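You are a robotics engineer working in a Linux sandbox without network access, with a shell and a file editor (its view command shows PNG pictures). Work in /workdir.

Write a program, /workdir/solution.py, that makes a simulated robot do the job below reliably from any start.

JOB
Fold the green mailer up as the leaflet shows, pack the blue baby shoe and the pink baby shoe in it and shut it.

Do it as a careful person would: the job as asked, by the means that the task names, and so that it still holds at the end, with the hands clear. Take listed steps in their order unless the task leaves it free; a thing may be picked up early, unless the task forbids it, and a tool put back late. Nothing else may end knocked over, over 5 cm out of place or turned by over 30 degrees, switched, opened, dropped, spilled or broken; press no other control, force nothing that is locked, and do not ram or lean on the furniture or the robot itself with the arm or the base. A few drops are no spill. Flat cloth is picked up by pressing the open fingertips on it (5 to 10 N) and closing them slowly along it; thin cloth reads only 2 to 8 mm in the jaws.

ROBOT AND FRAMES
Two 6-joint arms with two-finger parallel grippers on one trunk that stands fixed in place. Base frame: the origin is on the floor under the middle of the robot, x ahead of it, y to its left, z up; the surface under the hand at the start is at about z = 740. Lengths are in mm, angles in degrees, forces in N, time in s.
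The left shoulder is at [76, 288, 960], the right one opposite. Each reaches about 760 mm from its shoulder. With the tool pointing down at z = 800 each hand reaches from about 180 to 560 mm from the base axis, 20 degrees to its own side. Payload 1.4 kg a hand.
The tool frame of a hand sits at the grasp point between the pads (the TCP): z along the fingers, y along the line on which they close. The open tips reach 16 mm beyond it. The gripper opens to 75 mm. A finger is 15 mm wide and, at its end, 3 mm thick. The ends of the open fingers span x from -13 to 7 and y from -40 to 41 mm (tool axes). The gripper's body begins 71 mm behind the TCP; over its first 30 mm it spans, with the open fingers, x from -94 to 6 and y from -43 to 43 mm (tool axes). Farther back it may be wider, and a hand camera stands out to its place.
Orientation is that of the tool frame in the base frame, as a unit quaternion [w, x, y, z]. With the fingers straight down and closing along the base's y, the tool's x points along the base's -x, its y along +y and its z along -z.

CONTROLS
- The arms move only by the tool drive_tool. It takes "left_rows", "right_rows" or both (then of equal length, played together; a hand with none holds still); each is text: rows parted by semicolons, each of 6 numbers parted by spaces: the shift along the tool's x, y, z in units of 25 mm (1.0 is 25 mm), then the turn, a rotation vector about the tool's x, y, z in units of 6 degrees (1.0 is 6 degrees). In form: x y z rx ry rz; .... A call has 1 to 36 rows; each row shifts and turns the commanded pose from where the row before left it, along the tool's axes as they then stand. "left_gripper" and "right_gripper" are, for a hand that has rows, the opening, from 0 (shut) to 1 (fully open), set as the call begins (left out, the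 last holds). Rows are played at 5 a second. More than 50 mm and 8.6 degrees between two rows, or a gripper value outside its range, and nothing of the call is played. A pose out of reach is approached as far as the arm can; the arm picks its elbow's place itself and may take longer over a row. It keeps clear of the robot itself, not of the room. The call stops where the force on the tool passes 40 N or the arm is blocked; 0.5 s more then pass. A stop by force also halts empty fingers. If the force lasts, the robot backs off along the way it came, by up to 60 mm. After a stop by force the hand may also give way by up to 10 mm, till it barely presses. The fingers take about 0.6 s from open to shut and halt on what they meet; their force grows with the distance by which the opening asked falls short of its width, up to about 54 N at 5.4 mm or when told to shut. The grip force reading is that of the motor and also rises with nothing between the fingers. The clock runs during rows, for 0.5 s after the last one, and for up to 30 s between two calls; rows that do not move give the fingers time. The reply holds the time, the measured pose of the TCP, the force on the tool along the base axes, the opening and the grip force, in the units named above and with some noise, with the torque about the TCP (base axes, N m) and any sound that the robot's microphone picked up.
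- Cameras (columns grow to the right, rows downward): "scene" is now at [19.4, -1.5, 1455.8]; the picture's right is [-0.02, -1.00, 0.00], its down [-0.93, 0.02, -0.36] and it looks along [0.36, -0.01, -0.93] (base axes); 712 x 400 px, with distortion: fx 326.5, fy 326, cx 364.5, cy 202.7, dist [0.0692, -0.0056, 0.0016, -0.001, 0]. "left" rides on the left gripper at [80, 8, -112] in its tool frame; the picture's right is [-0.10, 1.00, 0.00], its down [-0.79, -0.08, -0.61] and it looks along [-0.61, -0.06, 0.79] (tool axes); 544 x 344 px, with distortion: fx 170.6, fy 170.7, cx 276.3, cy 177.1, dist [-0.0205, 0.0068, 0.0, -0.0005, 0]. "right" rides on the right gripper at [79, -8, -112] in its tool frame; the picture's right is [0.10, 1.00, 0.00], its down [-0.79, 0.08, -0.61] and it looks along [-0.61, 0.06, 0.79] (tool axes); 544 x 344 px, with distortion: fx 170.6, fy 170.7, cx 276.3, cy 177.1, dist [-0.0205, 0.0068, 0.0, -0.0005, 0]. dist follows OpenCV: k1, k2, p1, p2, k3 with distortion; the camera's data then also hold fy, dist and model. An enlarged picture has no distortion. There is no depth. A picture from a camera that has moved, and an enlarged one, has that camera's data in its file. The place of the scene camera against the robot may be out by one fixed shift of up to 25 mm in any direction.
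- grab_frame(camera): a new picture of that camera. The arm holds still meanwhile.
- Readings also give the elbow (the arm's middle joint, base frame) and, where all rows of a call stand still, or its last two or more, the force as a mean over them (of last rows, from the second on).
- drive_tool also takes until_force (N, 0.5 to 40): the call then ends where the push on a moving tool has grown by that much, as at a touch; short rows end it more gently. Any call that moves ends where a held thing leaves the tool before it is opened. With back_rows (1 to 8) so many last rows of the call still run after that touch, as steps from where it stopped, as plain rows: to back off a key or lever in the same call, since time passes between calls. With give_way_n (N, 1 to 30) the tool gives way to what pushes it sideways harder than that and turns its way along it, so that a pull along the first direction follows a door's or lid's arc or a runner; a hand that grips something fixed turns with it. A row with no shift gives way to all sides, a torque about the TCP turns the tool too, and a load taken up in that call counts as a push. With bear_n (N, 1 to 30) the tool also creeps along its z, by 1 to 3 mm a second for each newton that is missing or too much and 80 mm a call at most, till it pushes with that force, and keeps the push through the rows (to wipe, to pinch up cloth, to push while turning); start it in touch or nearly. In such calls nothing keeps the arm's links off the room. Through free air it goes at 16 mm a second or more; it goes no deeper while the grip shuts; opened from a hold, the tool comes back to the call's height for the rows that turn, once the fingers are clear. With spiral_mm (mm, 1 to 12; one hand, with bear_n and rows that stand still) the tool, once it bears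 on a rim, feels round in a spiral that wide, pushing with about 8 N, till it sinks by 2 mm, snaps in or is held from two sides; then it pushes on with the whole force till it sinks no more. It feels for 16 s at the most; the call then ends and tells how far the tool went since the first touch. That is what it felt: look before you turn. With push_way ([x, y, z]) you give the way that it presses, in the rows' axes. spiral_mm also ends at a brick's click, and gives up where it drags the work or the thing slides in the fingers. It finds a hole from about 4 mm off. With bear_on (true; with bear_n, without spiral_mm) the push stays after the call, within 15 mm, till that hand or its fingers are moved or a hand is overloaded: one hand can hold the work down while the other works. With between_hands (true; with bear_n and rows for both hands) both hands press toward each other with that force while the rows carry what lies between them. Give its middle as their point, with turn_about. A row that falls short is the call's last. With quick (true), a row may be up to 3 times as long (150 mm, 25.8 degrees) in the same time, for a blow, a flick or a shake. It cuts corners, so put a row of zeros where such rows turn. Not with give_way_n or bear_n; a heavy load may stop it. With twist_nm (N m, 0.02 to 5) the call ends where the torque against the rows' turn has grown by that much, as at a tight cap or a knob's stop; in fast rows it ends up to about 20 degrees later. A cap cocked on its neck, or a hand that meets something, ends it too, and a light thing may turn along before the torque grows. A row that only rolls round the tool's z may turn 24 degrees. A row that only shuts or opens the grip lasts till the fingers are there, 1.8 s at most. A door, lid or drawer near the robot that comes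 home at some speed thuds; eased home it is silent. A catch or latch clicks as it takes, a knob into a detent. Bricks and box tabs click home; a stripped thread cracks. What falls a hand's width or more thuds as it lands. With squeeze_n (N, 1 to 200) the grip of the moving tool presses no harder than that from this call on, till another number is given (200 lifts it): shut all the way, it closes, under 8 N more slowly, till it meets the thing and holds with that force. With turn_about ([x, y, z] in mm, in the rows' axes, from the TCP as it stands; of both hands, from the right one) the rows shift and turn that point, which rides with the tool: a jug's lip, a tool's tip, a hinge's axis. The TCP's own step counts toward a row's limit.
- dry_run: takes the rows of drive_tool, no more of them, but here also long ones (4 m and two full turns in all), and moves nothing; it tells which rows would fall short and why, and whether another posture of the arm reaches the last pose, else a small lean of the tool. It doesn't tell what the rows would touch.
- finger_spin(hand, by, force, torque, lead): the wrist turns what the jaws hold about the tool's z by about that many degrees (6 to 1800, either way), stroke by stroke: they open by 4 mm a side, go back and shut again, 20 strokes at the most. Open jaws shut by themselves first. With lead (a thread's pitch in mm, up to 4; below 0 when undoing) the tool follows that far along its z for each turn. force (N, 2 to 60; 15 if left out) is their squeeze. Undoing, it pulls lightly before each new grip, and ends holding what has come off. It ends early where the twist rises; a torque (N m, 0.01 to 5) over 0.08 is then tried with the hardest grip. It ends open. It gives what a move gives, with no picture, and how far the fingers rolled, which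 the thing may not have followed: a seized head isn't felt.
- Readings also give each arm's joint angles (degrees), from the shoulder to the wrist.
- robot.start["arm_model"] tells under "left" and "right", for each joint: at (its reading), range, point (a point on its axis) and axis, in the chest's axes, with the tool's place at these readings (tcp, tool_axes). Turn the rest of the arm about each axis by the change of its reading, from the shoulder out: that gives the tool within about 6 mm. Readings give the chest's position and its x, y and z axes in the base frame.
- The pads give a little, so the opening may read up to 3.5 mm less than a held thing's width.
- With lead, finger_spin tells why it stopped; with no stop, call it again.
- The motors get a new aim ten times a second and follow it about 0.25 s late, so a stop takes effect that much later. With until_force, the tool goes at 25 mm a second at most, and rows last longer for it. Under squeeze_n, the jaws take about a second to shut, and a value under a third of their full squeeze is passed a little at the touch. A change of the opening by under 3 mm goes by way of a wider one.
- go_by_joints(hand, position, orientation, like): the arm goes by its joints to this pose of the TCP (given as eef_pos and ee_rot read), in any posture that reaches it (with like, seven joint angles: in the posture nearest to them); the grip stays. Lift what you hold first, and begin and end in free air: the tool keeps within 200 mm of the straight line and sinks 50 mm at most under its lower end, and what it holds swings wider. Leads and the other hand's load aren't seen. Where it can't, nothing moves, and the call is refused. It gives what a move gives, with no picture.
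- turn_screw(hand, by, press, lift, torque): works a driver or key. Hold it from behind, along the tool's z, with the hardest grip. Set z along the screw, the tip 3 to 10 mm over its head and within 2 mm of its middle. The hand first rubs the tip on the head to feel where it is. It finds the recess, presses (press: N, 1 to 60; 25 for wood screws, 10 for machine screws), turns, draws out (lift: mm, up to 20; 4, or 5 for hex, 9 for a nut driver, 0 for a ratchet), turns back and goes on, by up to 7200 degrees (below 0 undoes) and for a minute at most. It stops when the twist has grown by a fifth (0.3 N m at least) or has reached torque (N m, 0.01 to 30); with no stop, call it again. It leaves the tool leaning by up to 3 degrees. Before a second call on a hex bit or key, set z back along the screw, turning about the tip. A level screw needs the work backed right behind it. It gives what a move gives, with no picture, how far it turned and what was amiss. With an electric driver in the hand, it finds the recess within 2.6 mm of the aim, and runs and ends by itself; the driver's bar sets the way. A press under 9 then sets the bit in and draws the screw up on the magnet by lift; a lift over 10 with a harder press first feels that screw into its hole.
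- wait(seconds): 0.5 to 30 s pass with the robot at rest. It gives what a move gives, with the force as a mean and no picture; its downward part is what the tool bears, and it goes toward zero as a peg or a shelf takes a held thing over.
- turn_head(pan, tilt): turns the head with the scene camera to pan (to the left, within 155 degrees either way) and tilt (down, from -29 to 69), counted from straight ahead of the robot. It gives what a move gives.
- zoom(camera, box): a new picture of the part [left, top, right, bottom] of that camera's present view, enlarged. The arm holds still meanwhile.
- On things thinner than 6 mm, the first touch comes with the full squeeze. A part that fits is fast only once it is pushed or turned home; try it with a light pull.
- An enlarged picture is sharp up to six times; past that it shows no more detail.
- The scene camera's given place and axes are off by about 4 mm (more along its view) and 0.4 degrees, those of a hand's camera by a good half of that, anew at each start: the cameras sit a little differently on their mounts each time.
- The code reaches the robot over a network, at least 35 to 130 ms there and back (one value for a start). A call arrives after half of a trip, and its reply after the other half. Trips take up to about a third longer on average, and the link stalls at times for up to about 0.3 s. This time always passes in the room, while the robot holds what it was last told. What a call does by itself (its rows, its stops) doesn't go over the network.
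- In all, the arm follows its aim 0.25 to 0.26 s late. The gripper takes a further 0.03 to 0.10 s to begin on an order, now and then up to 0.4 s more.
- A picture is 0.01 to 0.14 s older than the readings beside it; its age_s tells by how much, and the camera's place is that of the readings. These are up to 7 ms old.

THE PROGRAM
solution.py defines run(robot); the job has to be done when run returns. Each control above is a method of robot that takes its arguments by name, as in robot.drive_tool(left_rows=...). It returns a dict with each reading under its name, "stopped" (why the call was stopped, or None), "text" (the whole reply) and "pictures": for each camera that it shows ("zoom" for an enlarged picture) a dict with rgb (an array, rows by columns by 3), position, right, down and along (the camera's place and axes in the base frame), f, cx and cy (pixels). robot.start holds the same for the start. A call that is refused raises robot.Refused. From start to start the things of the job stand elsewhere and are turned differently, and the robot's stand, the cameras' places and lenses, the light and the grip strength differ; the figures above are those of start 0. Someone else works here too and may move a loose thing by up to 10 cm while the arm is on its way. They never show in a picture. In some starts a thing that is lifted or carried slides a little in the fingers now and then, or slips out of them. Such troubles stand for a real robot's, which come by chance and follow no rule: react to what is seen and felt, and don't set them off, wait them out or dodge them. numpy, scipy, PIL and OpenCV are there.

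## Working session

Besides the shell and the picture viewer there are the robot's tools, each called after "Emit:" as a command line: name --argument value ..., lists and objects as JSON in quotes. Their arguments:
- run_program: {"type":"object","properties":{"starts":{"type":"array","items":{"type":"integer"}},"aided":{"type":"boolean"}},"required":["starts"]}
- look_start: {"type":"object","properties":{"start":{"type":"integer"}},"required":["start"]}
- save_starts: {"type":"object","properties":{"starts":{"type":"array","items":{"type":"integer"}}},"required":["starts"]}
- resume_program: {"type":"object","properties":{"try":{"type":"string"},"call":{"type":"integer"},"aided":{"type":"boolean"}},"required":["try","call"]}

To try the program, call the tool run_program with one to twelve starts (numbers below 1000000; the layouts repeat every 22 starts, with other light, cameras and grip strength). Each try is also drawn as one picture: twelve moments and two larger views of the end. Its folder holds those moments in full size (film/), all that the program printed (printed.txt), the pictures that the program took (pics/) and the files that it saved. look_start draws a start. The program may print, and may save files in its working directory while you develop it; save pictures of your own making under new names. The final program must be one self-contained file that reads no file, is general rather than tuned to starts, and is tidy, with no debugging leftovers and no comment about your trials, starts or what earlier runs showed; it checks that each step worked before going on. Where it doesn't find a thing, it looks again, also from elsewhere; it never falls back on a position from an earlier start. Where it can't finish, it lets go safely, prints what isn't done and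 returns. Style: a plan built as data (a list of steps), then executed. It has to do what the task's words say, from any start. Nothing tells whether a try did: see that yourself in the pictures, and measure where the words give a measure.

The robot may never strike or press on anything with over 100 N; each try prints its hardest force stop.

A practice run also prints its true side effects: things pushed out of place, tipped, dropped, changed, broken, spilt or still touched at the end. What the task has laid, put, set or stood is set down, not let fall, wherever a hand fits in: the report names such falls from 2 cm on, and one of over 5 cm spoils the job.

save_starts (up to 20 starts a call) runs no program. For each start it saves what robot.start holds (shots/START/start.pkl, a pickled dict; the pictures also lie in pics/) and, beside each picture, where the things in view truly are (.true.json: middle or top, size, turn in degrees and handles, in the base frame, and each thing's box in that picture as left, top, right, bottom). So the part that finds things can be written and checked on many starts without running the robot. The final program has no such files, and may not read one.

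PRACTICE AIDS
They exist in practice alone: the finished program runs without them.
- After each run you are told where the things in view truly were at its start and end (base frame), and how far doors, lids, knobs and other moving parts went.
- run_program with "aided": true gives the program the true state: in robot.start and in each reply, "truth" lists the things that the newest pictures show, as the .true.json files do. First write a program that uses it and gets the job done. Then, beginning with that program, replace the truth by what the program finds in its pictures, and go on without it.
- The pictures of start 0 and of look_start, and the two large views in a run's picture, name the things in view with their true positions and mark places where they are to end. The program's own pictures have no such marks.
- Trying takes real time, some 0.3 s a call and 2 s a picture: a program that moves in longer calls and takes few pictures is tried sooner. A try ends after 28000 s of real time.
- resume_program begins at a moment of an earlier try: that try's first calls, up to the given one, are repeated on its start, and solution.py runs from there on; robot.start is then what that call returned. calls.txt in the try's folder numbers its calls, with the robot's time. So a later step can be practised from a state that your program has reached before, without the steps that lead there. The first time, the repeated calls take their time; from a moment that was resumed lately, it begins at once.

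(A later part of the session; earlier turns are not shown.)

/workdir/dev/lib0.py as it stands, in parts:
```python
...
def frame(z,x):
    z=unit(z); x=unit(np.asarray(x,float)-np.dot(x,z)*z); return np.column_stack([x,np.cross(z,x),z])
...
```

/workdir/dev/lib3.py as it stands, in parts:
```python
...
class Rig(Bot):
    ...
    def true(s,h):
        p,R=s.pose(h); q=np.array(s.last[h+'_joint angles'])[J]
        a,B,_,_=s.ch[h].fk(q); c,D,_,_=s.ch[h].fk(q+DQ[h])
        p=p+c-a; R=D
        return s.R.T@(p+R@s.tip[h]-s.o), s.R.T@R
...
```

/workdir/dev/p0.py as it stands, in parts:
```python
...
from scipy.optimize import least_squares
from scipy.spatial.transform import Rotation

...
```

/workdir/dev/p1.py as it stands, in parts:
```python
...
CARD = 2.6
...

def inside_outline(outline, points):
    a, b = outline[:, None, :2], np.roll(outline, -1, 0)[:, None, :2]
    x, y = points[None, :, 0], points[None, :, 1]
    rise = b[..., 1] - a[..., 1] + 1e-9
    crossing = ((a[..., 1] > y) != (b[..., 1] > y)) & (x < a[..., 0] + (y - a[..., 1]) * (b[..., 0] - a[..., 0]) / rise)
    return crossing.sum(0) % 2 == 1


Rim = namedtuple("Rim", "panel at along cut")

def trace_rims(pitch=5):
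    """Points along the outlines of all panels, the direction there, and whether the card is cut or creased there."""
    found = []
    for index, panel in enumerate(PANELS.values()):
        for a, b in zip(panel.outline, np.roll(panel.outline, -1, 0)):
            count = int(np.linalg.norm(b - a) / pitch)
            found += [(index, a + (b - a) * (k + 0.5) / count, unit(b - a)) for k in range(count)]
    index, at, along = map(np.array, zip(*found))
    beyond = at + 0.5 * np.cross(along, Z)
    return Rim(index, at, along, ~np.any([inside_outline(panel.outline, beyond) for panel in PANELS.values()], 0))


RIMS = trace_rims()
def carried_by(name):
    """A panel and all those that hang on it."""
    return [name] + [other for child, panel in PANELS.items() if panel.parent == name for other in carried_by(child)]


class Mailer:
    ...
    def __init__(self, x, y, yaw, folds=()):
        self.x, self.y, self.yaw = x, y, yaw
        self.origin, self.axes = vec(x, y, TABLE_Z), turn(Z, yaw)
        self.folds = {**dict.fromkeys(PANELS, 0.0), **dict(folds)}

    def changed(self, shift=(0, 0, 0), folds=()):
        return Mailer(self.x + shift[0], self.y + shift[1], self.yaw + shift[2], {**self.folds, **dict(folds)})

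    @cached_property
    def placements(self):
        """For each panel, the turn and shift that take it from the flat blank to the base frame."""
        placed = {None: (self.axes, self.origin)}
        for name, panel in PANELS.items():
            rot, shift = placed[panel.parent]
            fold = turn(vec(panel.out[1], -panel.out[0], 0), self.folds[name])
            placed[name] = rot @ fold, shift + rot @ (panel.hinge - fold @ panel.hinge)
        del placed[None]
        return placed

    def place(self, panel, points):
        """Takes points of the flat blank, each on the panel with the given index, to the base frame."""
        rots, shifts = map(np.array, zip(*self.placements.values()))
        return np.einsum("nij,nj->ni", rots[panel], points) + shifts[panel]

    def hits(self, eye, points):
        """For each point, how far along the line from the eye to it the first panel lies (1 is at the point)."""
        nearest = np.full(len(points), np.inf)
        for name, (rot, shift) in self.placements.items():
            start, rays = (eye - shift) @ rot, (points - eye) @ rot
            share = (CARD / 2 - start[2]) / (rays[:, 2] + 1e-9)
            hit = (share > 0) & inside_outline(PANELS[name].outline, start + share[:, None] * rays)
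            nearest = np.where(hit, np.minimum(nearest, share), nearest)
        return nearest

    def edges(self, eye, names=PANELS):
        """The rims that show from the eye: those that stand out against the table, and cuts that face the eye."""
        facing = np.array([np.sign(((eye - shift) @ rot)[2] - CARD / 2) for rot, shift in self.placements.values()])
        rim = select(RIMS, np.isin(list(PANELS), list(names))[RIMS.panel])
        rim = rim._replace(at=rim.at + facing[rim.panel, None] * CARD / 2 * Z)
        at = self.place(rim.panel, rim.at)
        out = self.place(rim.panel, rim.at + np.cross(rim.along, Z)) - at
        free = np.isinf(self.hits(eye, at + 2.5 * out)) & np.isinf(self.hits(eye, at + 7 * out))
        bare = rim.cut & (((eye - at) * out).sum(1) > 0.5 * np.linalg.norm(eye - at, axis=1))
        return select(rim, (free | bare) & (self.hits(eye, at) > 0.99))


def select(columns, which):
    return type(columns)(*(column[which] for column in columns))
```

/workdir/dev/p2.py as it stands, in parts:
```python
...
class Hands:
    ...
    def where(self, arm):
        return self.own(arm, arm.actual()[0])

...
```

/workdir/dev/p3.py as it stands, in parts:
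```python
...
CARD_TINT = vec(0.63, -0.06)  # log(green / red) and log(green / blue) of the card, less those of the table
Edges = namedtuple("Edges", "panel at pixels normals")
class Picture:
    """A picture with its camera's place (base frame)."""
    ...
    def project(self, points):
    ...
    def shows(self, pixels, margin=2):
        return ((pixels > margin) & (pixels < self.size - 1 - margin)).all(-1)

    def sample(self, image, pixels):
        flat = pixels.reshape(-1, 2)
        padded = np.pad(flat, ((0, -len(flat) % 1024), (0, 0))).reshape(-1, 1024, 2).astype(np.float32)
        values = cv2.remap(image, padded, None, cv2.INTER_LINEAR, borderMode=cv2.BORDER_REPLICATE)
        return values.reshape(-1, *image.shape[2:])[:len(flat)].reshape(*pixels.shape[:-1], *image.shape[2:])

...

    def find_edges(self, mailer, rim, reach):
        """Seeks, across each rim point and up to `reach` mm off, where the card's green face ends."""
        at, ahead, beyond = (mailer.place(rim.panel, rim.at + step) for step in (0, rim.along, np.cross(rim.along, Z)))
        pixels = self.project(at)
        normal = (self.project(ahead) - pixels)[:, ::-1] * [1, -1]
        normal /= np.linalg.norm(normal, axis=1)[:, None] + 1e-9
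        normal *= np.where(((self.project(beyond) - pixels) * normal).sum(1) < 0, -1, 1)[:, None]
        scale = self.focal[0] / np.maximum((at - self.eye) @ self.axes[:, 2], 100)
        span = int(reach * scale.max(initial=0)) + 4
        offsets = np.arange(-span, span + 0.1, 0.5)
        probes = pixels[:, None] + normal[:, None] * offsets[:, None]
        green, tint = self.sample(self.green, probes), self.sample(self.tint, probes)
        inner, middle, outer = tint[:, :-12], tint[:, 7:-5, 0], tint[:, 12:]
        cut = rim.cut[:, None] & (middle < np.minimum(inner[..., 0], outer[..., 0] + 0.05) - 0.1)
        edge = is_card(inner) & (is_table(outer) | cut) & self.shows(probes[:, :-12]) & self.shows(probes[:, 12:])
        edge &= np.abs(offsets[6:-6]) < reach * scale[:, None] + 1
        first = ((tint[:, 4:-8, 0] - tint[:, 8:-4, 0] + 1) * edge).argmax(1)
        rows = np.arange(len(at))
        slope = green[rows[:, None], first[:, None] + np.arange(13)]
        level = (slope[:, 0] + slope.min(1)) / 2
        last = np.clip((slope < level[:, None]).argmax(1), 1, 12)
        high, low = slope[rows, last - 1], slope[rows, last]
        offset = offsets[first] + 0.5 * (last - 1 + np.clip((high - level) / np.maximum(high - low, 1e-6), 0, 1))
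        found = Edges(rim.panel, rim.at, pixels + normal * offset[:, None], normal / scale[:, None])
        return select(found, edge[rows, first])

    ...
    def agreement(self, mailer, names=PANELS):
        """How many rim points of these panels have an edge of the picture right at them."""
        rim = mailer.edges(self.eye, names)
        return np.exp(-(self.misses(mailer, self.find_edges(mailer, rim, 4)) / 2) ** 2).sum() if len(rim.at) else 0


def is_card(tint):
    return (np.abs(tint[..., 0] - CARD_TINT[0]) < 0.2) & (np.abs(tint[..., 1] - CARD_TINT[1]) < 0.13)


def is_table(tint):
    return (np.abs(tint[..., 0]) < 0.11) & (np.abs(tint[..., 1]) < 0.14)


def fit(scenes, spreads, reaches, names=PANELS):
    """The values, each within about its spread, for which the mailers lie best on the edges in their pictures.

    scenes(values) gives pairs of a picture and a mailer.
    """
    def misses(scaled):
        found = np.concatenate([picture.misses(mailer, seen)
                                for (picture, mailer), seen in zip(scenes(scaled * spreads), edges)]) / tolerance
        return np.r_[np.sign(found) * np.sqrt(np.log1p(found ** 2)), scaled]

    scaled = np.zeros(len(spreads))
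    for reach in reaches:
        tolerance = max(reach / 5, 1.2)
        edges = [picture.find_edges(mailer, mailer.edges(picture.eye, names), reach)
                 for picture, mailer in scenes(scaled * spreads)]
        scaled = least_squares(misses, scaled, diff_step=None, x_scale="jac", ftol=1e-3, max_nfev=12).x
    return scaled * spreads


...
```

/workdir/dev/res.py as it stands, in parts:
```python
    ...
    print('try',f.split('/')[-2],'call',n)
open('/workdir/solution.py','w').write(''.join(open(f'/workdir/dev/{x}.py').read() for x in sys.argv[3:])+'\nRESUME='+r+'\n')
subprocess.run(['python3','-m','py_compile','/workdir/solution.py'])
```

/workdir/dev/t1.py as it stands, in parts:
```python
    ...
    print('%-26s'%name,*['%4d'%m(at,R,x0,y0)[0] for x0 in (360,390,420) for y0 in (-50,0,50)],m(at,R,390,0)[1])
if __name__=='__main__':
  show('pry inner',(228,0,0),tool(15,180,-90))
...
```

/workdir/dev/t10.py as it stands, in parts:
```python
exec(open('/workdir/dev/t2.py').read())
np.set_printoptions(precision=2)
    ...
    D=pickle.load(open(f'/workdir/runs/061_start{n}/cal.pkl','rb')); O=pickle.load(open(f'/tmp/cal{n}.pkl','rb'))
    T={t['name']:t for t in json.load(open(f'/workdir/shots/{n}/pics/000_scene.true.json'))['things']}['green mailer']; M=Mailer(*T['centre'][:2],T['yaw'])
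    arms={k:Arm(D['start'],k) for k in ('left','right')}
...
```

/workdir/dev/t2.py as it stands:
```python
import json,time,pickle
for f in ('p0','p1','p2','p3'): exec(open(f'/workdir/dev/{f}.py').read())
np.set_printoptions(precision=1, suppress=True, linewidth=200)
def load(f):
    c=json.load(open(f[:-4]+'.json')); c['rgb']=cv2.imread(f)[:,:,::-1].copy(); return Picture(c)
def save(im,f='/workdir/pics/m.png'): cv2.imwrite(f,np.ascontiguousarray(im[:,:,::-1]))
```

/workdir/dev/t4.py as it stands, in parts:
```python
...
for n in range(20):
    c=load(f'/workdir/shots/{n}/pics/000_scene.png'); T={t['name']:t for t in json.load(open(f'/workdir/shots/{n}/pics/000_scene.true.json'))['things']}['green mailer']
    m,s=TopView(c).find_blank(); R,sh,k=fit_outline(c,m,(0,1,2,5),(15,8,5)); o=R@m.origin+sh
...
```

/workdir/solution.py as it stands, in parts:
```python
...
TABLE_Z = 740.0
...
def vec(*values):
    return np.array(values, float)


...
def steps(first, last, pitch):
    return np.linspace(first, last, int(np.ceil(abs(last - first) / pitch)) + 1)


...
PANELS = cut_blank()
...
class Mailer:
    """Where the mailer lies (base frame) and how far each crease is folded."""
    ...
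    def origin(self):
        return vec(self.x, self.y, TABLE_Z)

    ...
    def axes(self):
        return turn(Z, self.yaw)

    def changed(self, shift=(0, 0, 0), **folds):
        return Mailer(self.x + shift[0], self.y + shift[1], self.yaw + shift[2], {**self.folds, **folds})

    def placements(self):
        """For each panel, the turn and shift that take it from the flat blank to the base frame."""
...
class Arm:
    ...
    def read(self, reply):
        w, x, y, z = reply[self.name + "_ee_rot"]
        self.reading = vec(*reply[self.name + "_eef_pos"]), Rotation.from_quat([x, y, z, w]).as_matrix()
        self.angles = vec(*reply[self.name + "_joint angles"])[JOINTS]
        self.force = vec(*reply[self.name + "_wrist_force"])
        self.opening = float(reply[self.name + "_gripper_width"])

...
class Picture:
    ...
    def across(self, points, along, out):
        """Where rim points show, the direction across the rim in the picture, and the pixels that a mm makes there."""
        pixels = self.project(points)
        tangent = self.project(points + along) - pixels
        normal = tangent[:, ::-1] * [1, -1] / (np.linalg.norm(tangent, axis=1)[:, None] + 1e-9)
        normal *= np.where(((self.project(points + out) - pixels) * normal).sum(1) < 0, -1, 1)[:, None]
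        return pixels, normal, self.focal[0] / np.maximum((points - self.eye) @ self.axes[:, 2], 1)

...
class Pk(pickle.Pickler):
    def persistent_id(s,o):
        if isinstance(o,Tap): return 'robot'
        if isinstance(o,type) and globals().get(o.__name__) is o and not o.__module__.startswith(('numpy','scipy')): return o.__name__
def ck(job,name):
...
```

```bash
cd /workdir/dev; python3 - <<'E'
s=open('p3.py').read()
a=s.index("def fit(")
s=s[:a]+'''def fit(scenes, spreads, reaches, names=PANELS, start=0):
    """The values, each within about its spread, for which the mailers lie best on the edges in their pictures.

    scenes(values) gives pairs of a picture and a mailer.
    """
    def misses(scaled):
        found = np.concatenate([picture.misses(mailer, seen)
                                for (picture, mailer), seen in zip(scenes(scaled * spreads), edges)]) / tolerance
        return np.r_[0.6 * np.sign(found) * np.sqrt(np.log1p(found ** 2)), scaled]

    scaled = start / spreads
    for reach in reaches:
        tolerance = max(reach / 4, 1.5)
        edges = [picture.find_edges(mailer, mailer.edges(picture.eye, names), reach)
                 for picture, mailer in scenes(scaled * spreads)]
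        scaled = least_squares(misses, scaled, method="lm", ftol=2e-3, max_nfev=8 * len(scaled) + 8).x
    return scaled * spreads


class TopView:
    """The table as a picture shows it, laid out on a grid of the base frame."""
    CELL = 4.0
    XS, YS = np.arange(40, 1000, CELL), np.arange(-800, 800, CELL)
    POINTS = np.stack(np.meshgrid(XS, YS, [TABLE_Z], indexing="ij"), -1)[:, :, 0]

    def __init__(self, picture):
        pixels = picture.project(self.POINTS)
        self.eye = picture.eye
        self.seen = picture.shows(pixels)
        self.tint = picture.sample(picture.tint, pixels)
        self.card, self.table = is_card(self.tint) & self.seen, is_table(self.tint) & self.seen

    @classmethod
    def stamp(cls, mailer, eye=vec(0, 0, 1e6), half=125):
        """What the mailer hides of the table from an eye, as a mask around the cell of its origin."""
        mask = np.zeros((2 * half + 1,) * 2, np.uint8)
        for name, (rot, shift) in mailer.placements.items():
            rays = PANELS[name].outline @ rot.T + shift - eye
            corners = (eye + rays * (TABLE_Z - eye[2]) / rays[:, 2:] - mailer.origin)[:, 1::-1] / cls.CELL + half
            cv2.fillPoly(mask, [np.round(corners * 16).astype(np.int32)], 1, shift=4)
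        return mask

    @staticmethod
    def overlap(field, stamp):
        return cv2.filter2D(field.astype(np.float32), -1, stamp.astype(np.float32), borderType=cv2.BORDER_CONSTANT)

    def find(self, mailer, turns, within):
        """The mailer, shifted and turned so that it covers most card and least table."""
        field, best = self.card * 1.0 - self.table, (-np.inf,)
        far = np.linalg.norm(self.POINTS - mailer.origin, axis=-1) > within
        for swing in turns:
            scores = self.overlap(field, self.stamp(mailer.changed((0, 0, swing)), self.eye))
            scores[far] = -np.inf
            i, j = np.unravel_index(scores.argmax(), scores.shape)
            best = max(best, (scores[i, j], self.XS[i] - mailer.x, self.YS[j] - mailer.y, swing))
        return mailer.changed(best[1:])


def measure(picture, mailer, doubts):
    """The mailer as the picture shows it. doubts gives the least and the greatest angle of creases that may have moved."""
    def scan(mailer, name):
        pitch = 220 / np.ptp(np.vstack([PANELS[part].outline for part in carried_by(name)]) @ PANELS[name].out)
        options = [mailer.changed(folds={name: angle}) for angle in steps(*doubts[name], pitch)]
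        return max(options + [mailer], key=lambda option: picture.agreement(option, carried_by(name)) + 2 * (option is mailer))

    def settle(mailer, reaches, names):
        def moved(values):
            return mailer.changed(values[:3], {name: mailer.folds[name] + more for name, more in zip(loose, values[3:])})
        loose = [name for name in names if name in doubts or name in ("back", "lid", "front")]
        return moved(fit(lambda values: [(picture, moved(values))], vec(20, 20, 6, *[4] * len(loose)), reaches, names))

    moving = {part for name in doubts for part in carried_by(name)}
    starts = mailer, TopView(picture).find(mailer, range(-12, 13, 4), 120)
    found = []
    for start in starts:
        start = settle(start, (20, 10, 5), [name for name in PANELS if name not in moving])
        for name in doubts:
            start = scan(start, name)
        found.append(settle(start, (6, 4), PANELS))
    return max(found, key=picture.agreement)
'''
open('p3.py','w').write(s)
E
cat > t12.py <<'E'
exec(open('/workdir/dev/t2.py').read())
import glob,re,sys,zlib,base64,io
def abbr(n): 
    w=n.split(); return ''.join(x[0].upper() for x in w[:-1])+w[-1][:3]
AB={abbr(n):n for n in PANELS}
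def series(run):
    d=glob.glob(f'/workdir/runs/{run}_*')[0]; src=open(d+'/solution.py').read(); G={'__name__':'sol'}; exec(src,G); folds={}
    if G['RESUME']:
        class R: start={}; Refused=Exception
        folds=dict(G['unck'](R).hands.frame.folds)
    L=[l for l in open(d+'/printed.txt') if re.match(r' \[\d+\]',l)]; P=sorted(glob.glob(d+'/pics/*zoom.png'))[-len(L):]; out=[]
    for l,p in zip(L,P):
        x,y,w=map(float,re.search(r'(-?\d+),(-?\d+),(-?\d+)',l).groups())
        for k,a in re.findall(r'(\w+)=(-?\d+)',l): folds[AB[k]]=float(a)
        out.append((p,Mailer(x,y,w,folds)))
    return out
def draw(p,m,col=(255,0,255)):
    im=p.rgb.astype(np.uint8).copy(); r=m.edges(p.eye)
    for q in p.project(m.place(r.panel,r.at)): cv2.circle(im,tuple(np.round(q*8).astype(int)),6,col,-1,cv2.LINE_AA,3)
    return im
if __name__=='__main__':
  ims=[]; rng=np.random.default_rng(0)
  for a in sys.argv[1:]:
    run,ks=a.split(':'); S=series(run)
    for k in map(int,ks.split(',')):
        f,T=S[k]; p=load(f); p.eye=p.eye+vec(0.4,-2.6,1.3)
        D={n:(max(-20,a-35),a+35) for n,a in T.folds.items() if abs(a)>5 and n.split()[-1] not in('outer','top') and not (n.split()[-1] in ('inner','ear') and T.folds[n.split()[0]+' outer']>80)}
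        st=T.changed(rng.normal(0,[6,6,3]),{n:T.folds[n]+rng.choice([-1,1])*(6 if n in('back','lid') else 20) for n in D})
        t=time.time(); m=measure(p,st,D)
        print(run,k,vec(m.x-T.x,m.y-T.y,m.yaw-T.yaw),' '.join('%s %.0f%+.0f'%(abbr(n),T.folds[n],m.folds[n]-T.folds[n]) for n in PANELS if n in D or abs(m.folds[n]-T.folds[n])>2),'agree %.0f/%d true %.0f'%(p.agreement(m),len(m.edges(p.eye).at),p.agreement(T)),'%.1fs'%(time.time()-t))
        ims.append(cv2.resize(draw(p,m),(640,358),interpolation=cv2.INTER_AREA))
  ims+=[ims[0]*0]*(-len(ims)%3); save(np.vstack([np.hstack(ims[i:i+3]) for i in range(0,len(ims),3)]))
E
python3 t12.py 046:2,4,7,9,11,13,15 053:0,6 058:1,6,-1 060:-1 040:1,-1
```

```text
046 2 [-0.9 -0.8 -0.6] fro 92-26 bac 86+0 RFear -14-20 RBear -8-1 Rwin -11-1 Rinn 14-0 LFear 62+19 LBear -8-1 Lwin 11+0 Linn 15-0 agree 309/436 true 201 8.0s
046 4 [-1.  -0.5 -0.6] fro 89-22 bac 86-3 RFear -14-20 RBear -8-1 Rwin -11-1 Rinn 14-0 LFear 62+19 LBear 56+1 Lwin 11+1 Linn 15-0 agree 309/428 true 186 10.3s
046 7 [-0.7 -0.5 -0.6] fro 89-0 bac 83+0 RFear 56+0 RBear -8-1 Rwin -11-1 Rinn 14-1 LFear 62-2 LBear 56+0 Lwin 11+1 Linn 15-2 agree 340/428 true 260 9.2s
046 9 [-0.8 -0.6 -0.5] fro 89-0 bac 84-2 RFear 56+0 RBear 54+20 Rwin -11-0 Rinn 14-1 LFear 62-2 LBear 56+1 Lwin 11+1 Linn 15-1 agree 335/428 true 201 6.9s
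046 11 [-1.  -0.6 -0.5] fro 88-21 bac 75-6 RFear 89+20 RBear 83+1 Rwin -11+1 Rinn 14-1 LFear 62+10 LBear 56+0 Lwin 11+4 Linn 15-1 agree 242/475 true 99 6.7s
046 13 [-1.2 -0.8 -0.6] fro 83-16 bac 87-2 lid 6-0 RFear 89-20 RBear 83+15 Rinn 14-0 LFear 62+10 LBear 56+3 Lwin 11+3 Linn 15-1 agree 272/493 true 132 8.1s
046 15 [-1.2 -0.8 -0.5] fro 90-23 bac 87-1 RFear 89-35 RBear 83+4 Rinn 14-1 LFear 62+16 LBear 56+1 Lwin 11+1 Linn 15-1 agree 242/427 true 167 6.8s
053 0 [ 0.3 -0.2 -1.1] fro 90-13 bac 84+1 Lwin 12+1 agree 225/351 true 168 5.0s
053 6 [ 0.4 -0.  -0.6] fro 90-15 bac 84-0 Lwin 92+0 agree 181/343 true 160 5.1s
058 1 [ 0.1 -0.2 -0.3] fro 89-2 bac 84-0 Rwin 90+6 Lwin 92+0 agree 210/290 true 175 4.1s
058 6 [ 0.3 -0.1 -0.2] fro 89-12 bac 84+0 tuc 83-34 Rwin 90+7 Lwin 92+0 agree 212/370 true 195 4.7s
058 -1 [-0.5 -0.4 -0.9] fro 91-13 bac 91-1 lid 56-22 tuc 34+19 Rwin 90+20 Lwin 92+20 agree 197/420 true 117 6.5s
060 -1 [-1.1 -0.3 -0.4] fro 89-0 bac 90-1 lid 92+36 tuc 87-34 Rwin 90-25 Lwin 92-19 agree 239/298 true 171 5.5s
040 1 [-1.4  0.5 -0.6] fro 82-13 bac 127-6 Rwin -12+10 Rinn 14+2 Lwin 16-17 Linn 15+0 agree 260/605 true 162 4.8s
040 -1 [-0.6  0.6 -1.5] fro 109-21 bac 77+1 RFear -14+20 RBear -9-2 Rwin -11-2 Rinn 14-0 LBear -9+2 Lwin 12+2 Linn 15+10 agree 292/439 true 141 7.7s
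```

View /workdir/pics/m.png

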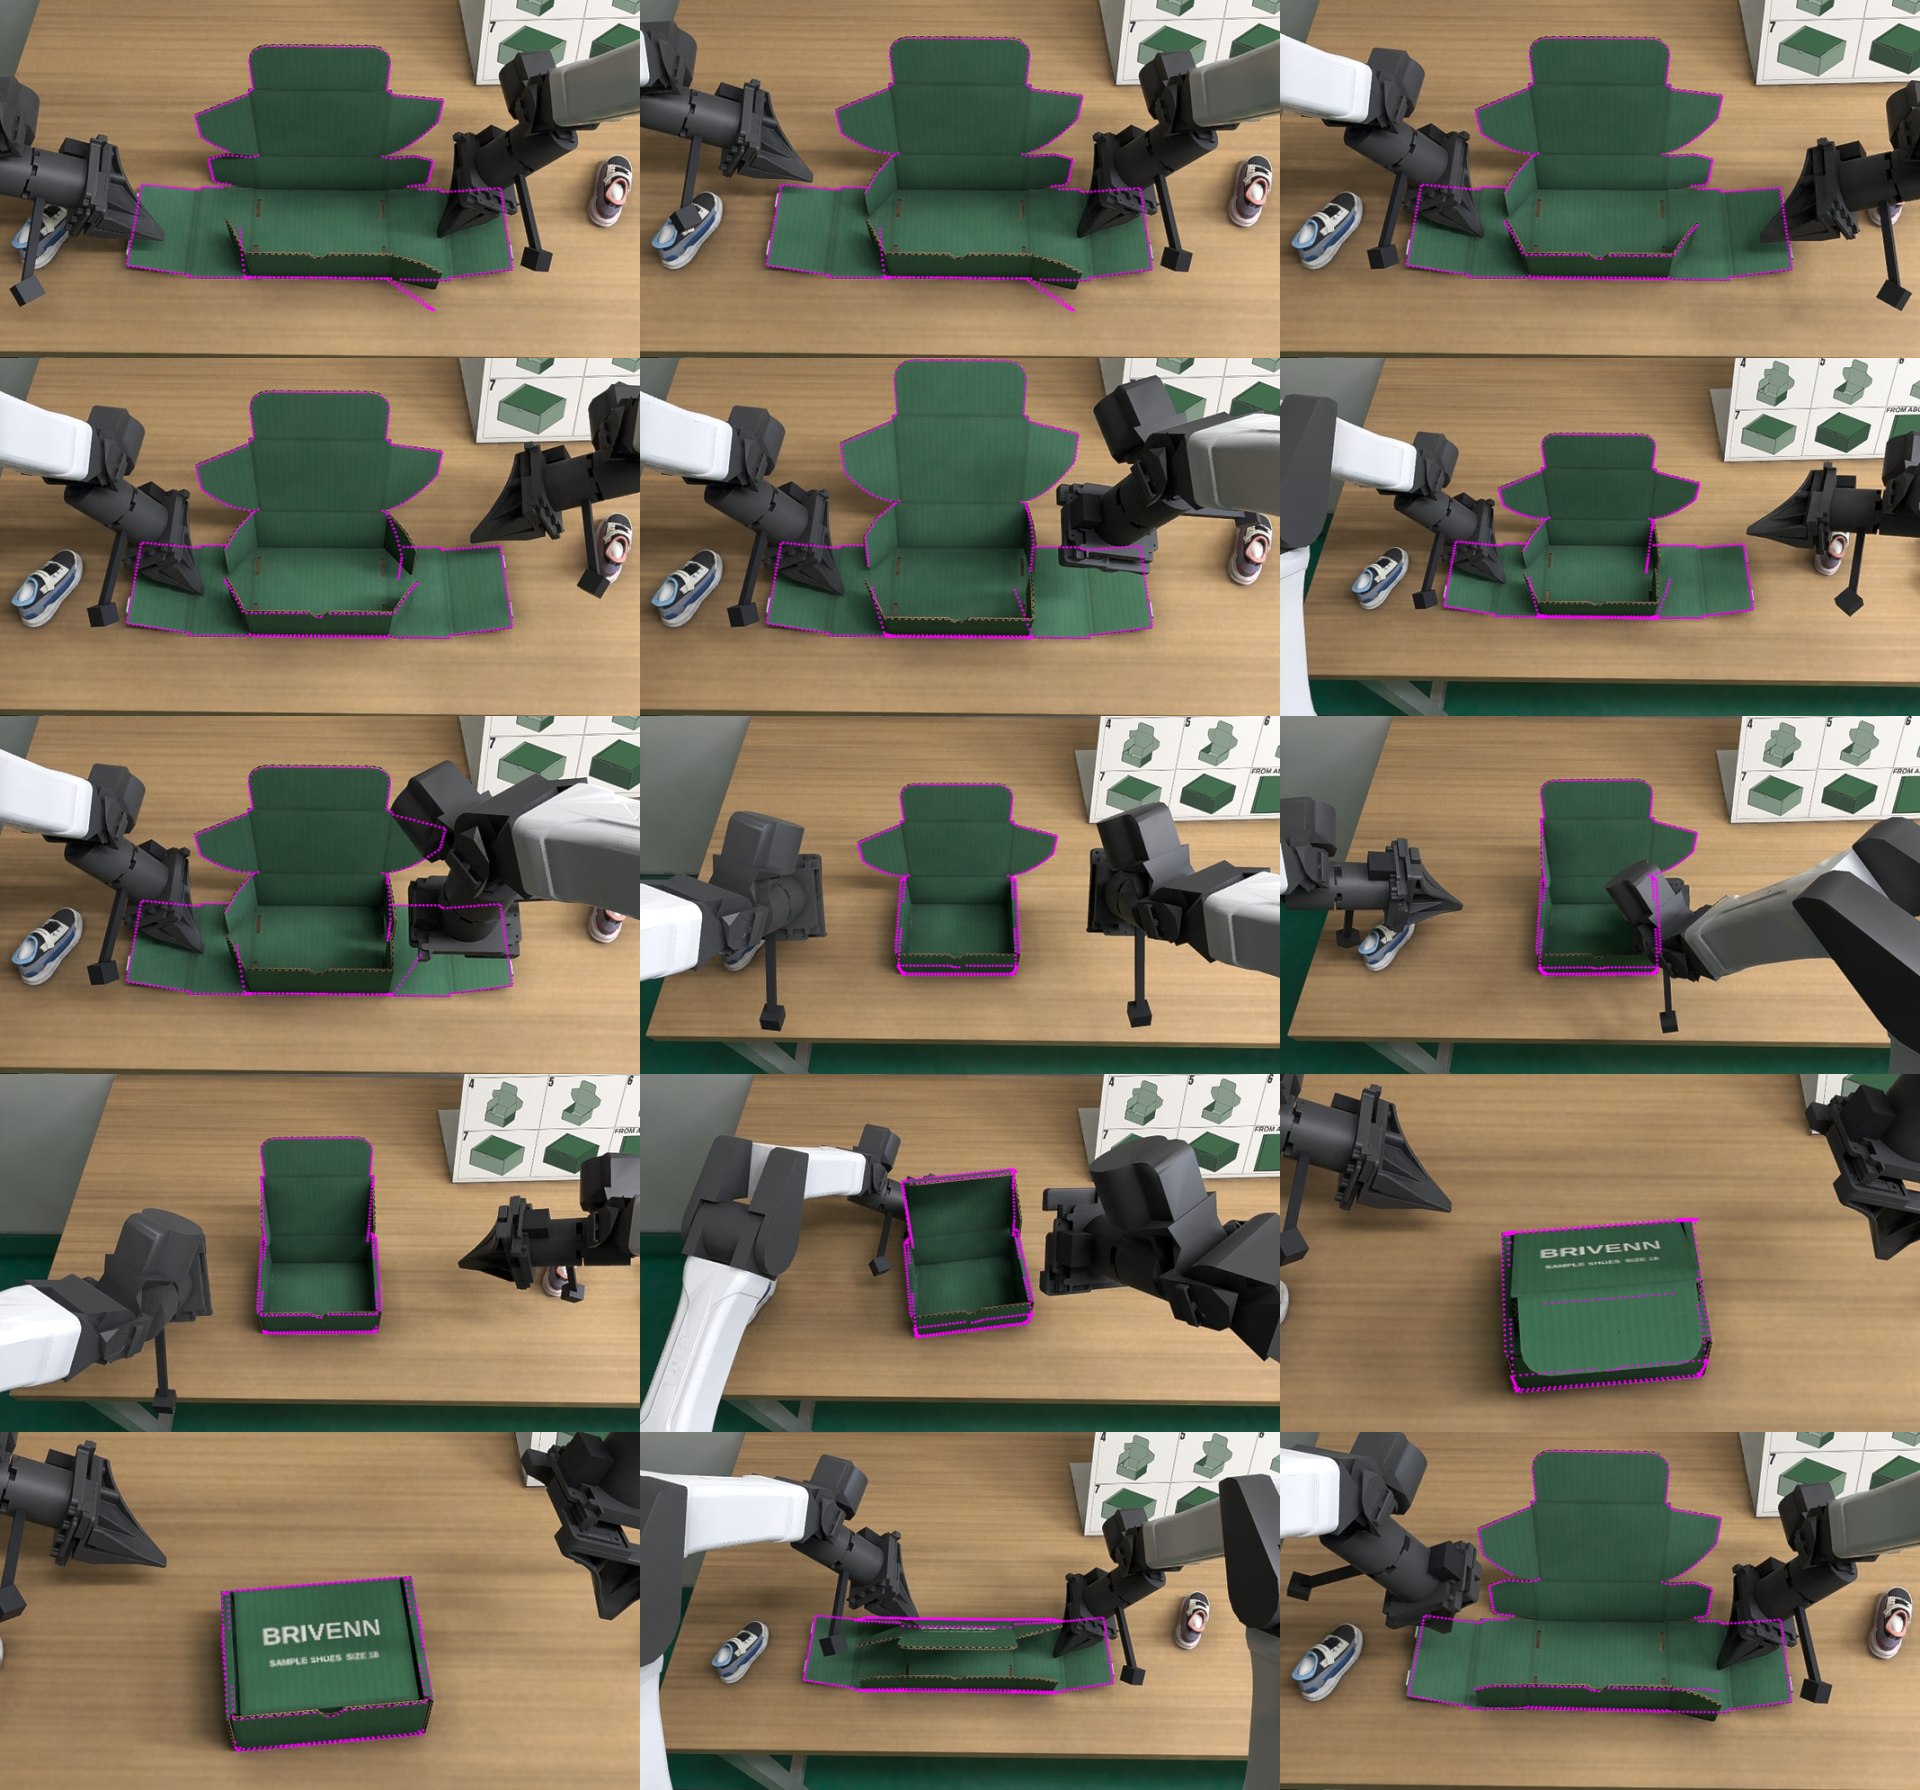

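```bash
cd /workdir/dev; python3 - <<'E'
s=open('p1.py').read()
a=s.index("def inside_outline("); b=s.index("Rim = ")
s=s[:a]+'''def draw_blank():
    """A map of the flat blank, two cells to the mm, that holds the index of the panel in each cell."""
    cells = np.full((1400, 1400), -1, np.int16)
    for index, panel in enumerate(PANELS.values()):
        cv2.fillPoly(cells, [np.round(panel.outline[:, 1::-1] * 2 + 700).astype(np.int32)], index)
    return cells


BLANK = draw_blank()


def panel_at(points):
    cell = np.clip(points[..., :2] * 2 + 700.5, 0, 1399).astype(int)
    return BLANK[cell[..., 0], cell[..., 1]]


'''+s[b:]
s=s.replace('"panel at along cut"','"panel at along out crease"')
s=s.replace('''    """Points along the outlines of all panels, the direction there, and whether the card is cut or creased there."""''','''    """Points on the outlines of all panels, the ways along and out there, and the crease that runs there, if any."""''')
s=s.replace('''    beyond = at + 0.5 * np.cross(along, Z)
    return Rim(index, at, along, ~np.any([inside_outline(panel.outline, beyond) for panel in PANELS.values()], 0))
''','''    out = np.cross(along, Z)
    neighbour = panel_at(at + out)
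    return Rim(index, at, along, out, np.where(neighbour < 0, -1, np.maximum(index, neighbour)))
''')
a=s.index("    def place(self"); b=s.index("def select(")
s=s[:a]+'''    @cached_property
    def stacked(self):
        return [np.array(column) for column in zip(*self.placements.values())]

    def place(self, panel, points):
        """Takes points of the flat blank, each on the panel with the given index, to the base frame."""
        rots, shifts = self.stacked
        return np.einsum("nij,nj->ni", rots[panel], points) + shifts[panel]

    def hits(self, eye, points):
        """For each point, how far along the line from the eye to it the first panel lies (1 is at the point)."""
        rots, shifts = self.stacked
        starts, rays = (eye - shifts)[:, None] @ rots, (points - eye) @ rots
        shares = (CARD / 2 - starts[..., 2]) / (rays[..., 2] + 1e-9)
        hit = panel_at(starts + shares[..., None] * rays) == np.arange(len(PANELS))[:, None]
        return np.where(hit & (shares > 0), shares, np.inf).min(0)

    def edges(self, eye):
        """The cuts and the sharp creases that show from the eye, on the card's faces toward it."""
        rots, shifts = self.stacked
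        facing = np.sign(((eye - shifts) * rots[:, :, 2]).sum(1) - CARD / 2)
        rim = select(RIMS, np.abs([*self.folds.values(), 90])[RIMS.crease] > 25)
        rim = rim._replace(at=rim.at + facing[rim.panel, None] * CARD / 2 * Z)
        return select(rim, self.hits(eye, self.place(rim.panel, rim.at)) > 0.995)

    def outline(self, eye, names=PANELS):
        """The edges of the named panels that stand out against the table."""
        rim = self.edges(eye)
        beyond = [self.hits(eye, self.place(rim.panel, rim.at + gap * rim.out)) for gap in (2.5, 7)]
        return select(rim, np.isinf(beyond).all(0) & np.isin(list(PANELS), list(names))[rim.panel])


'''+s[b:]
open('p1.py','w').write(s)
s=open('p3.py').read()
a=s.index("    def find_edges("); b=s.index("def is_card(")
s=s[:a]+'''    def across(self, mailer, rim):
        """Where rim points show, the direction across the rim in the picture, and the pixels that a mm makes there."""
        at, ahead, beyond = (mailer.place(rim.panel, rim.at + step) for step in (0, rim.along, rim.out))
        pixels = self.project(at)
        normal = (self.project(ahead) - pixels)[:, ::-1] * [1, -1]
        normal /= np.linalg.norm(normal, axis=1)[:, None] + 1e-9
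        normal *= np.where(((self.project(beyond) - pixels) * normal).sum(1) < 0, -1, 1)[:, None]
        return pixels, normal, self.focal[0] / np.maximum((at - self.eye) @ self.axes[:, 2], 100)

    def find_edges(self, mailer, rim, reach):
        """Seeks, across each rim point and up to `reach` mm off, where card ends and table begins."""
        pixels, normal, scale = self.across(mailer, rim)
        span = int(reach * scale.max(initial=0)) + 4
        offsets = np.arange(-span, span + 0.1, 0.5)
        probes = pixels[:, None] + normal[:, None] * offsets[:, None]
        green, tint = self.sample(self.green, probes), self.sample(self.tint, probes)
        edge = is_card(tint[:, :-12]) & is_table(tint[:, 12:]) & self.shows(probes[:, :-12]) & self.shows(probes[:, 12:])
        edge &= np.abs(offsets[6:-6]) < reach * scale[:, None] + 1
        first = ((green[:, 4:-8] - green[:, 8:-4] + 1) * edge).argmax(1)
        rows = np.arange(len(pixels))
        slope = green[rows[:, None], first[:, None] + np.arange(13)]
        level = (slope[:, 0] + slope[:, -1]) / 2
        last = np.clip((slope < level[:, None]).argmax(1), 1, 12)
        high, low = slope[rows, last - 1], slope[rows, last]
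        offset = offsets[first] + 0.5 * (last - 1 + np.clip((high - level) / np.maximum(high - low, 1e-6), 0, 1))
        found = Edges(rim.panel, rim.at, pixels + normal * offset[:, None], normal / scale[:, None])
        return select(found, edge[rows, first])

    def misses(self, mailer, edges):
        """How many mm the mailer's rims lie off the edges that were found for them."""
        return ((self.project(mailer.place(edges.panel, edges.at)) - edges.pixels) * edges.normals).sum(1)

    def agreement(self, mailer):
        """The length of edge that the mailer explains in the picture, less that which it wrongly expects."""
        pixels, normal, scale = self.across(mailer, mailer.edges(self.eye))
        probes = pixels[:, None] + normal[:, None] * vec(-2.2, -1.2, 0, 1.2, 2.2)[:, None]
        tint, light = self.sample(self.tint, probes), self.sample(self.logs, probes)[..., 1]
        change = np.hypot(1.5 * (tint[:, :3, 0] - tint[:, 2:, 0]), light[:, :3] - light[:, 2:]) * [0.8, 1, 0.9]
        gain = np.tanh(change.max(1) / 0.3) * is_card(tint).any(1) - 0.35 * (is_card(tint) | is_table(tint)).all(1)
        crowd = np.maximum(1 - cdist(pixels, pixels) / (5 * np.median(scale)), 0).sum(1)
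        return (gain * self.shows(pixels) / crowd).sum()


'''+s[b:]
s=s.replace("mailer.edges(picture.eye, names)","mailer.outline(picture.eye, names)")
a=s.index("def measure(")
s=s[:a]+'''def measure(picture, mailer, doubts):
    """The mailer as the picture shows it. doubts gives the least and the greatest angle of creases that may have moved."""
    def scan(mailer, name):
        length = np.ptp(np.vstack([PANELS[part].outline for part in carried_by(name)]) @ PANELS[name].out)
        options = [mailer.changed(folds={name: angle}) for angle in steps(*doubts[name], 190 / length)]
        return max([mailer] + options, key=lambda option: picture.agreement(option) + (option is mailer))

    def settle(mailer, reaches, names):
        def moved(values):
            return mailer.changed(values[:3], {name: mailer.folds[name] + more for name, more in zip(loose, values[3:])})
        loose = [name for name in names if name in doubts or name == "back"]
        return moved(fit(lambda values: [(picture, moved(values))], vec(20, 20, 6, *[1.5] * len(loose)), reaches, names))

    sure = set(PANELS) - {part for name in doubts for part in carried_by(name)}
    starts = mailer, TopView(picture).find(mailer, range(-12, 13, 4), 120)
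    mailer = max([settle(start, (20, 10, 5), sure) for start in starts], key=picture.agreement)
    for _ in range(2):
        for name in doubts:
            mailer = scan(mailer, name)
        mailer = settle(mailer, (5, 3), PANELS)
    return mailer
'''
s=s.replace('''    return (np.abs(tint[..., 0] - CARD_TINT[0]) < 0.2) & (np.abs(tint[..., 1] - CARD_TINT[1]) < 0.13)''','''    return (np.abs(tint[..., 0] - CARD_TINT[0]) < 0.24) & (np.abs(tint[..., 1] - CARD_TINT[1]) < 0.2)''')
open('p3.py','w').write(s)
s=open('p0.py').read()
s=s.replace("from scipy.spatial.transform","from scipy.spatial.distance import cdist\nfrom scipy.spatial.transform")
open('p0.py','w').write(s)
E
python3 t12.py 046:2,4,7,9,11,13,15 053:0,6 058:1,6,-1 060:-1 040:1,-1; python3 - <<'E'
exec(open('/workdir/dev/t2.py').read()); import glob
np.set_printoptions(precision=2)
f=sorted(glob.glob('/workdir/runs/046*/pics/*zoom.png'))[10]; p=load(f); print(f,p.size)
for x,y in ((355,292),(355,250),(355,120),(445,205),(255,205)): print(p.rgb[y,x],p.tint[y,x])
E
```

```text
046 2 [-0.7 -0.7 -0.6] fro 92-4 bac 86-1 RFear -14+3 RBear -8-1 Rwin -11-1 Rinn 14+0 LFear 62+0 LBear -8-0 Lwin 11+1 Linn 15-1 agree 349/603 true 304 10.3s
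046 4 [-0.8 -0.5 -0.6] fro 89+1 bac 86-3 RFear -14+2 RBear -8+0 Rwin -11-0 Rinn 14-0 LFear 62+3 LBear 56+0 Lwin 11+2 Linn 15-0 agree 357/622 true 239 11.1s
046 7 [-0.5 -0.4 -0.6] fro 89+4 bac 83-0 RFear 56+3 RBear -8+0 Rwin -11+0 Rinn 14-1 LFear 62+0 LBear 56+0 Lwin 11+2 Linn 15-4 agree 353/657 true 305 10.9s
046 9 [-0.7 -0.6 -0.6] fro 89-1 bac 84-3 RFear 56+10 RBear 54+0 Rwin -11-0 Rinn 14-0 LFear 62+0 LBear 56+0 Lwin 11+2 Linn 15-2 agree 361/676 true 232 11.2s
046 11 [-0.6 -0.7 -0.5] fro 88-1 bac 75-6 RFear 89-3 RBear 83+0 Rwin -11+0 Rinn 14-0 LFear 62+0 LBear 56+1 Lwin 11+2 Linn 15-2 agree 317/674 true 160 10.8s
046 13 [-0.6 -0.9 -0.6] fro 83+4 bac 87-3 lid 6+1 RFear 89-3 RBear 83-3 Rinn 14-1 LFear 62-3 LBear 56+3 Lwin 11+5 Linn 15-3 agree 348/674 true 274 12.6s
046 15 [-0.8 -0.9 -0.4] fro 90+1 bac 87-1 RFear 89-3 RBear 83-3 Rinn 14-2 LFear 62+0 LBear 56+0 Lwin 11+1 Linn 15-0 agree 307/671 true 266 8.6s
053 0 [ 0.1 -0.2 -1.1] fro 90-1 bac 84+0 Lwin 12+1 agree 273/684 true 246 4.3s
053 6 [ 0.5 -0.1 -0.5] fro 90-1 bac 84-0 Lwin 92+0 agree 198/717 true 198 4.4s
058 1 [ 0.2 -0.1 -0.2] fro 89-1 bac 84+0 Rwin 90+15 Lwin 92+0 agree 250/755 true 235 5.9s
058 6 [ 0.2 -0.3 -0. ] fro 89-1 bac 84+0 tuc 83-30 Rwin 90+3 Lwin 92+0 agree 254/787 true 228 5.9s
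058 -1 [-0.6 -0.9 -0.7] fro 91+1 bac 91-1 lid 56+9 tuc 34-21 Rwin 90+20 Lwin 92+20 agree 159/570 true 111 8.0s
060 -1 [-1.  -0.3 -0.4] fro 89-1 bac 90-1 lid 92+2 tuc 87+27 Rwin 90-12 Lwin 92+20 agree 222/662 true 191 9.4s
040 1 [-0.6  0.5 -0.7] fro 82+2 bac 127-1 Rwin -12+0 Rinn 14+1 Lwin 16+3 Linn 15-2 agree 272/573 true 278 6.9s
040 -1 [-0.5  0.7 -1.6] fro 109-19 bac 77+0 RFear -14+6 RBear -9-1 Rwin -11-2 Rinn 14-0 LBear -9+3 Lwin 12+2 Linn 15+8 agree 332/578 true 142 8.0s
/workdir/runs/046_start12/pics/241_zoom.png [712. 398.]
[37. 59. 40.] [0.64 0.06]
[ 70. 114.  88.] [ 0.66 -0.06]
[51. 82. 62.] [ 0.65 -0.03]
[15. 34. 20.] [0.88 0.13]
[ 92. 109.  87.] [ 0.34 -0.09]
```

```bash
cd /workdir/dev; cat > t13.py <<'E'
exec(open('/workdir/dev/t2.py').read())
ims=[]
for n in (1,4,14,17):
    D=pickle.load(open(f'/workdir/runs/061_start{n}/cal.pkl','rb')); p=Picture(D['scene']); ims.append(p.rgb.astype(np.uint8))
top=np.vstack([np.hstack(ims[:2]),np.hstack(ims[2:])]); row=[]
for n in range(20):
    for cam in ('left','right'):
        for t in json.load(open(f'/workdir/shots/{n}/pics/000_{cam}.true.json'))['things']:
            if 'shoe' in t['name'] and 'box' in t:
                l,tp,r,b=t['box']
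                if max(r-l,b-tp)>62 and l>5 and tp>5 and r<538:
                    im=cv2.imread(f'/workdir/shots/{n}/pics/000_{cam}.png')[:,:,::-1]; c=cv2.getRectSubPix(np.ascontiguousarray(im),(100,100),((l+r)/2,(tp+b)/2)); row.append(cv2.resize(c,(178,178),interpolation=cv2.INTER_CUBIC))
row=(row+[row[0]*0]*16)[:16]; save(np.vstack([top,np.hstack(row[:8]),np.hstack(row[8:])]))
E
python3 t13.py
```

```text
(no output)
```

View /workdir/pics/m.png

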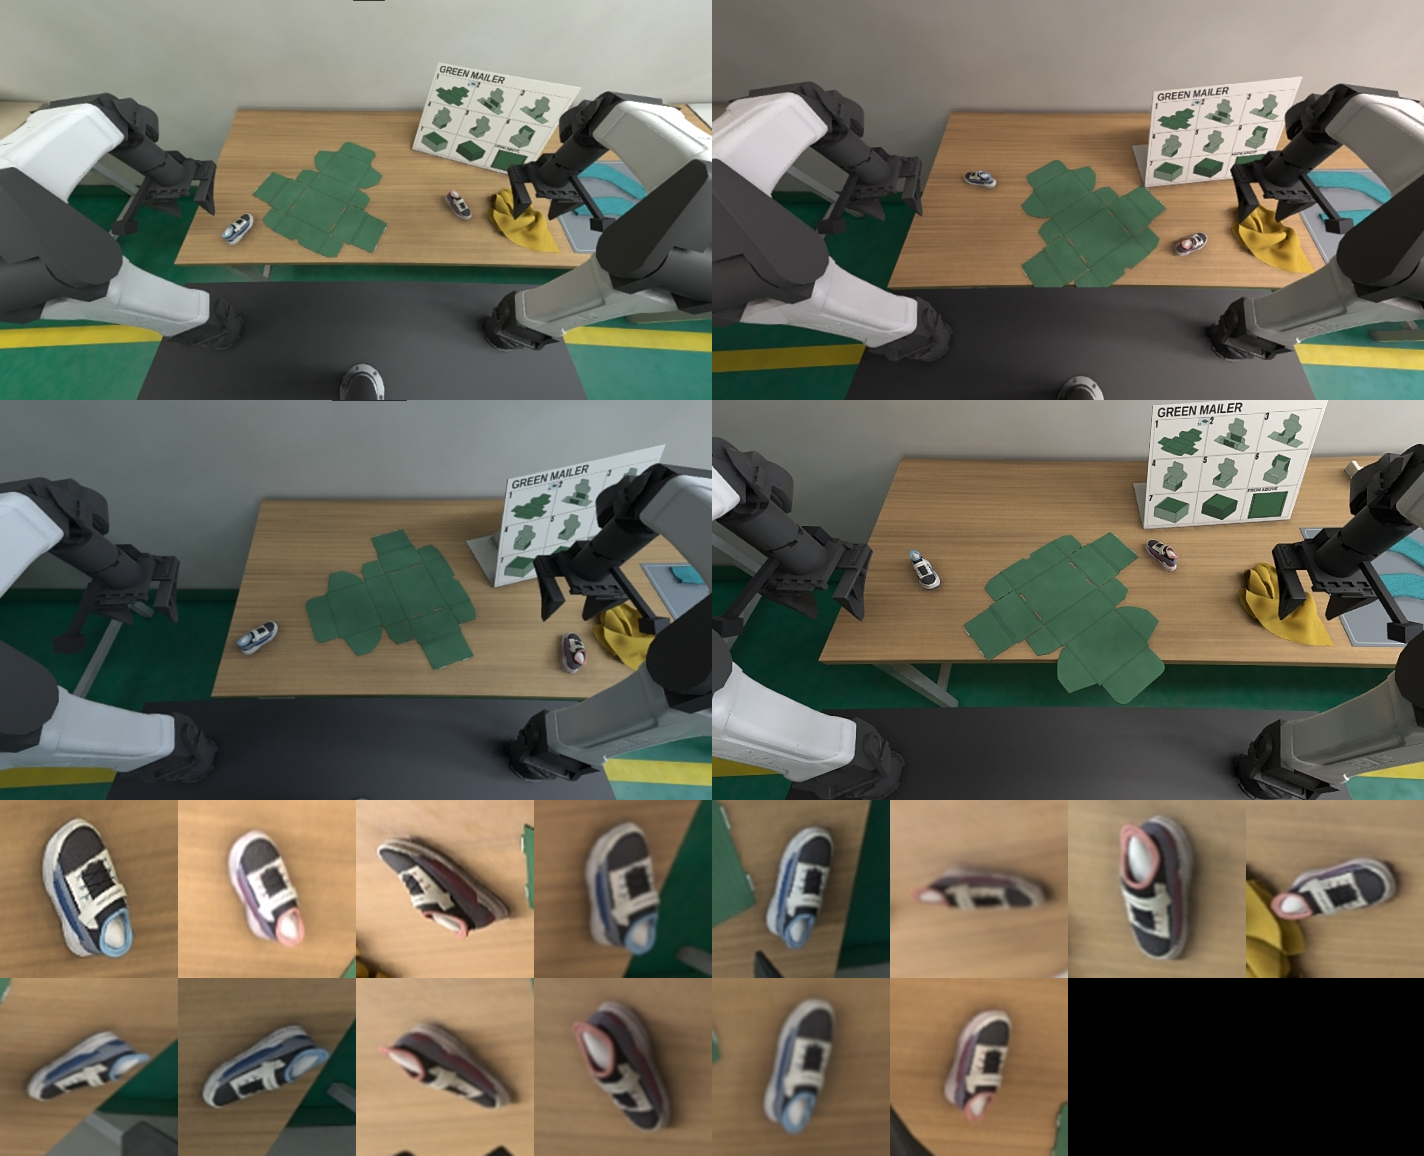

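```bash
cd /workdir/dev; cat > t14.py <<'E'
exec(open('/workdir/dev/t2.py').read())
ims=[]
for n in range(20):
    L={}
    for cam in ('scene','left','right'):
        for t in json.load(open(f'/workdir/shots/{n}/pics/000_{cam}.true.json'))['things']: L[t['name']]=t
    t=L.get('leaflet'); print(n,t and (t['centre'],t.get('size'),t.get('yaw'),t.get('tilt')),L.get('yellow duster',{}).get('centre'),[k for k in L if 'mailer' not in k and 'shoe' not in k and k not in('leaflet','yellow duster')])
    c=load(f'/workdir/shots/{n}/pics/000_scene.png'); T=L['green mailer']
    m=TopView(c).find(Mailer(*T['centre'][:2],T['yaw']),[0],40); c.eye=c.eye+vec(*T['centre'][:2],740)-m.origin
    im=c.sample(c.rgb,c.project(TopView.POINTS)).astype(np.uint8)
    for x in (400,500,600): im[(x-40)//4,::3]=(255,0,0)
    for y in (-400,-200,0,200,400): im[::3,(y+800)//4]=(255,0,0)
    im=np.ascontiguousarray(im[20:200,30:360][::-1,::-1]); cv2.putText(im,str(n),(3,14),0,0.5,(255,255,0),1); ims.append(im)
save(cv2.resize(np.vstack([np.hstack(ims[i:i+4]) for i in range(0,20,4)]),None,fx=1.4,fy=1.4,interpolation=cv2.INTER_CUBIC))
E
python3 t14.py
```

```text
0 None [305.0, -650.0, 757.0] []
1 None [405.0, -500.0, 757.0] []
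2 None [405.0, -500.0, 757.0] []
3 None None []
4 None None []
5 None None []
6 None [355.0, -550.0, 757.0] []
7 None [405.0, -550.0, 757.0] []
8 ([633.0, -352.0, 873.0], [420.0, 193.0, 265.0], -82.0, 0) [305.0, -550.0, 757.0] []
9 ([636.0, -323.0, 873.0], [420.0, 193.0, 265.0], -71.0, 0) [305.0, -550.0, 757.0] []
10 None None []
11 None None []
12 None None []
13 None [455.0, -500.0, 757.0] []
14 None [355.0, -700.0, 757.0] []
15 None None []
16 None None []
17 None [455.0, -500.0, 757.0] []
18 None [405.0, -500.0, 757.0] []
19 None None []
```

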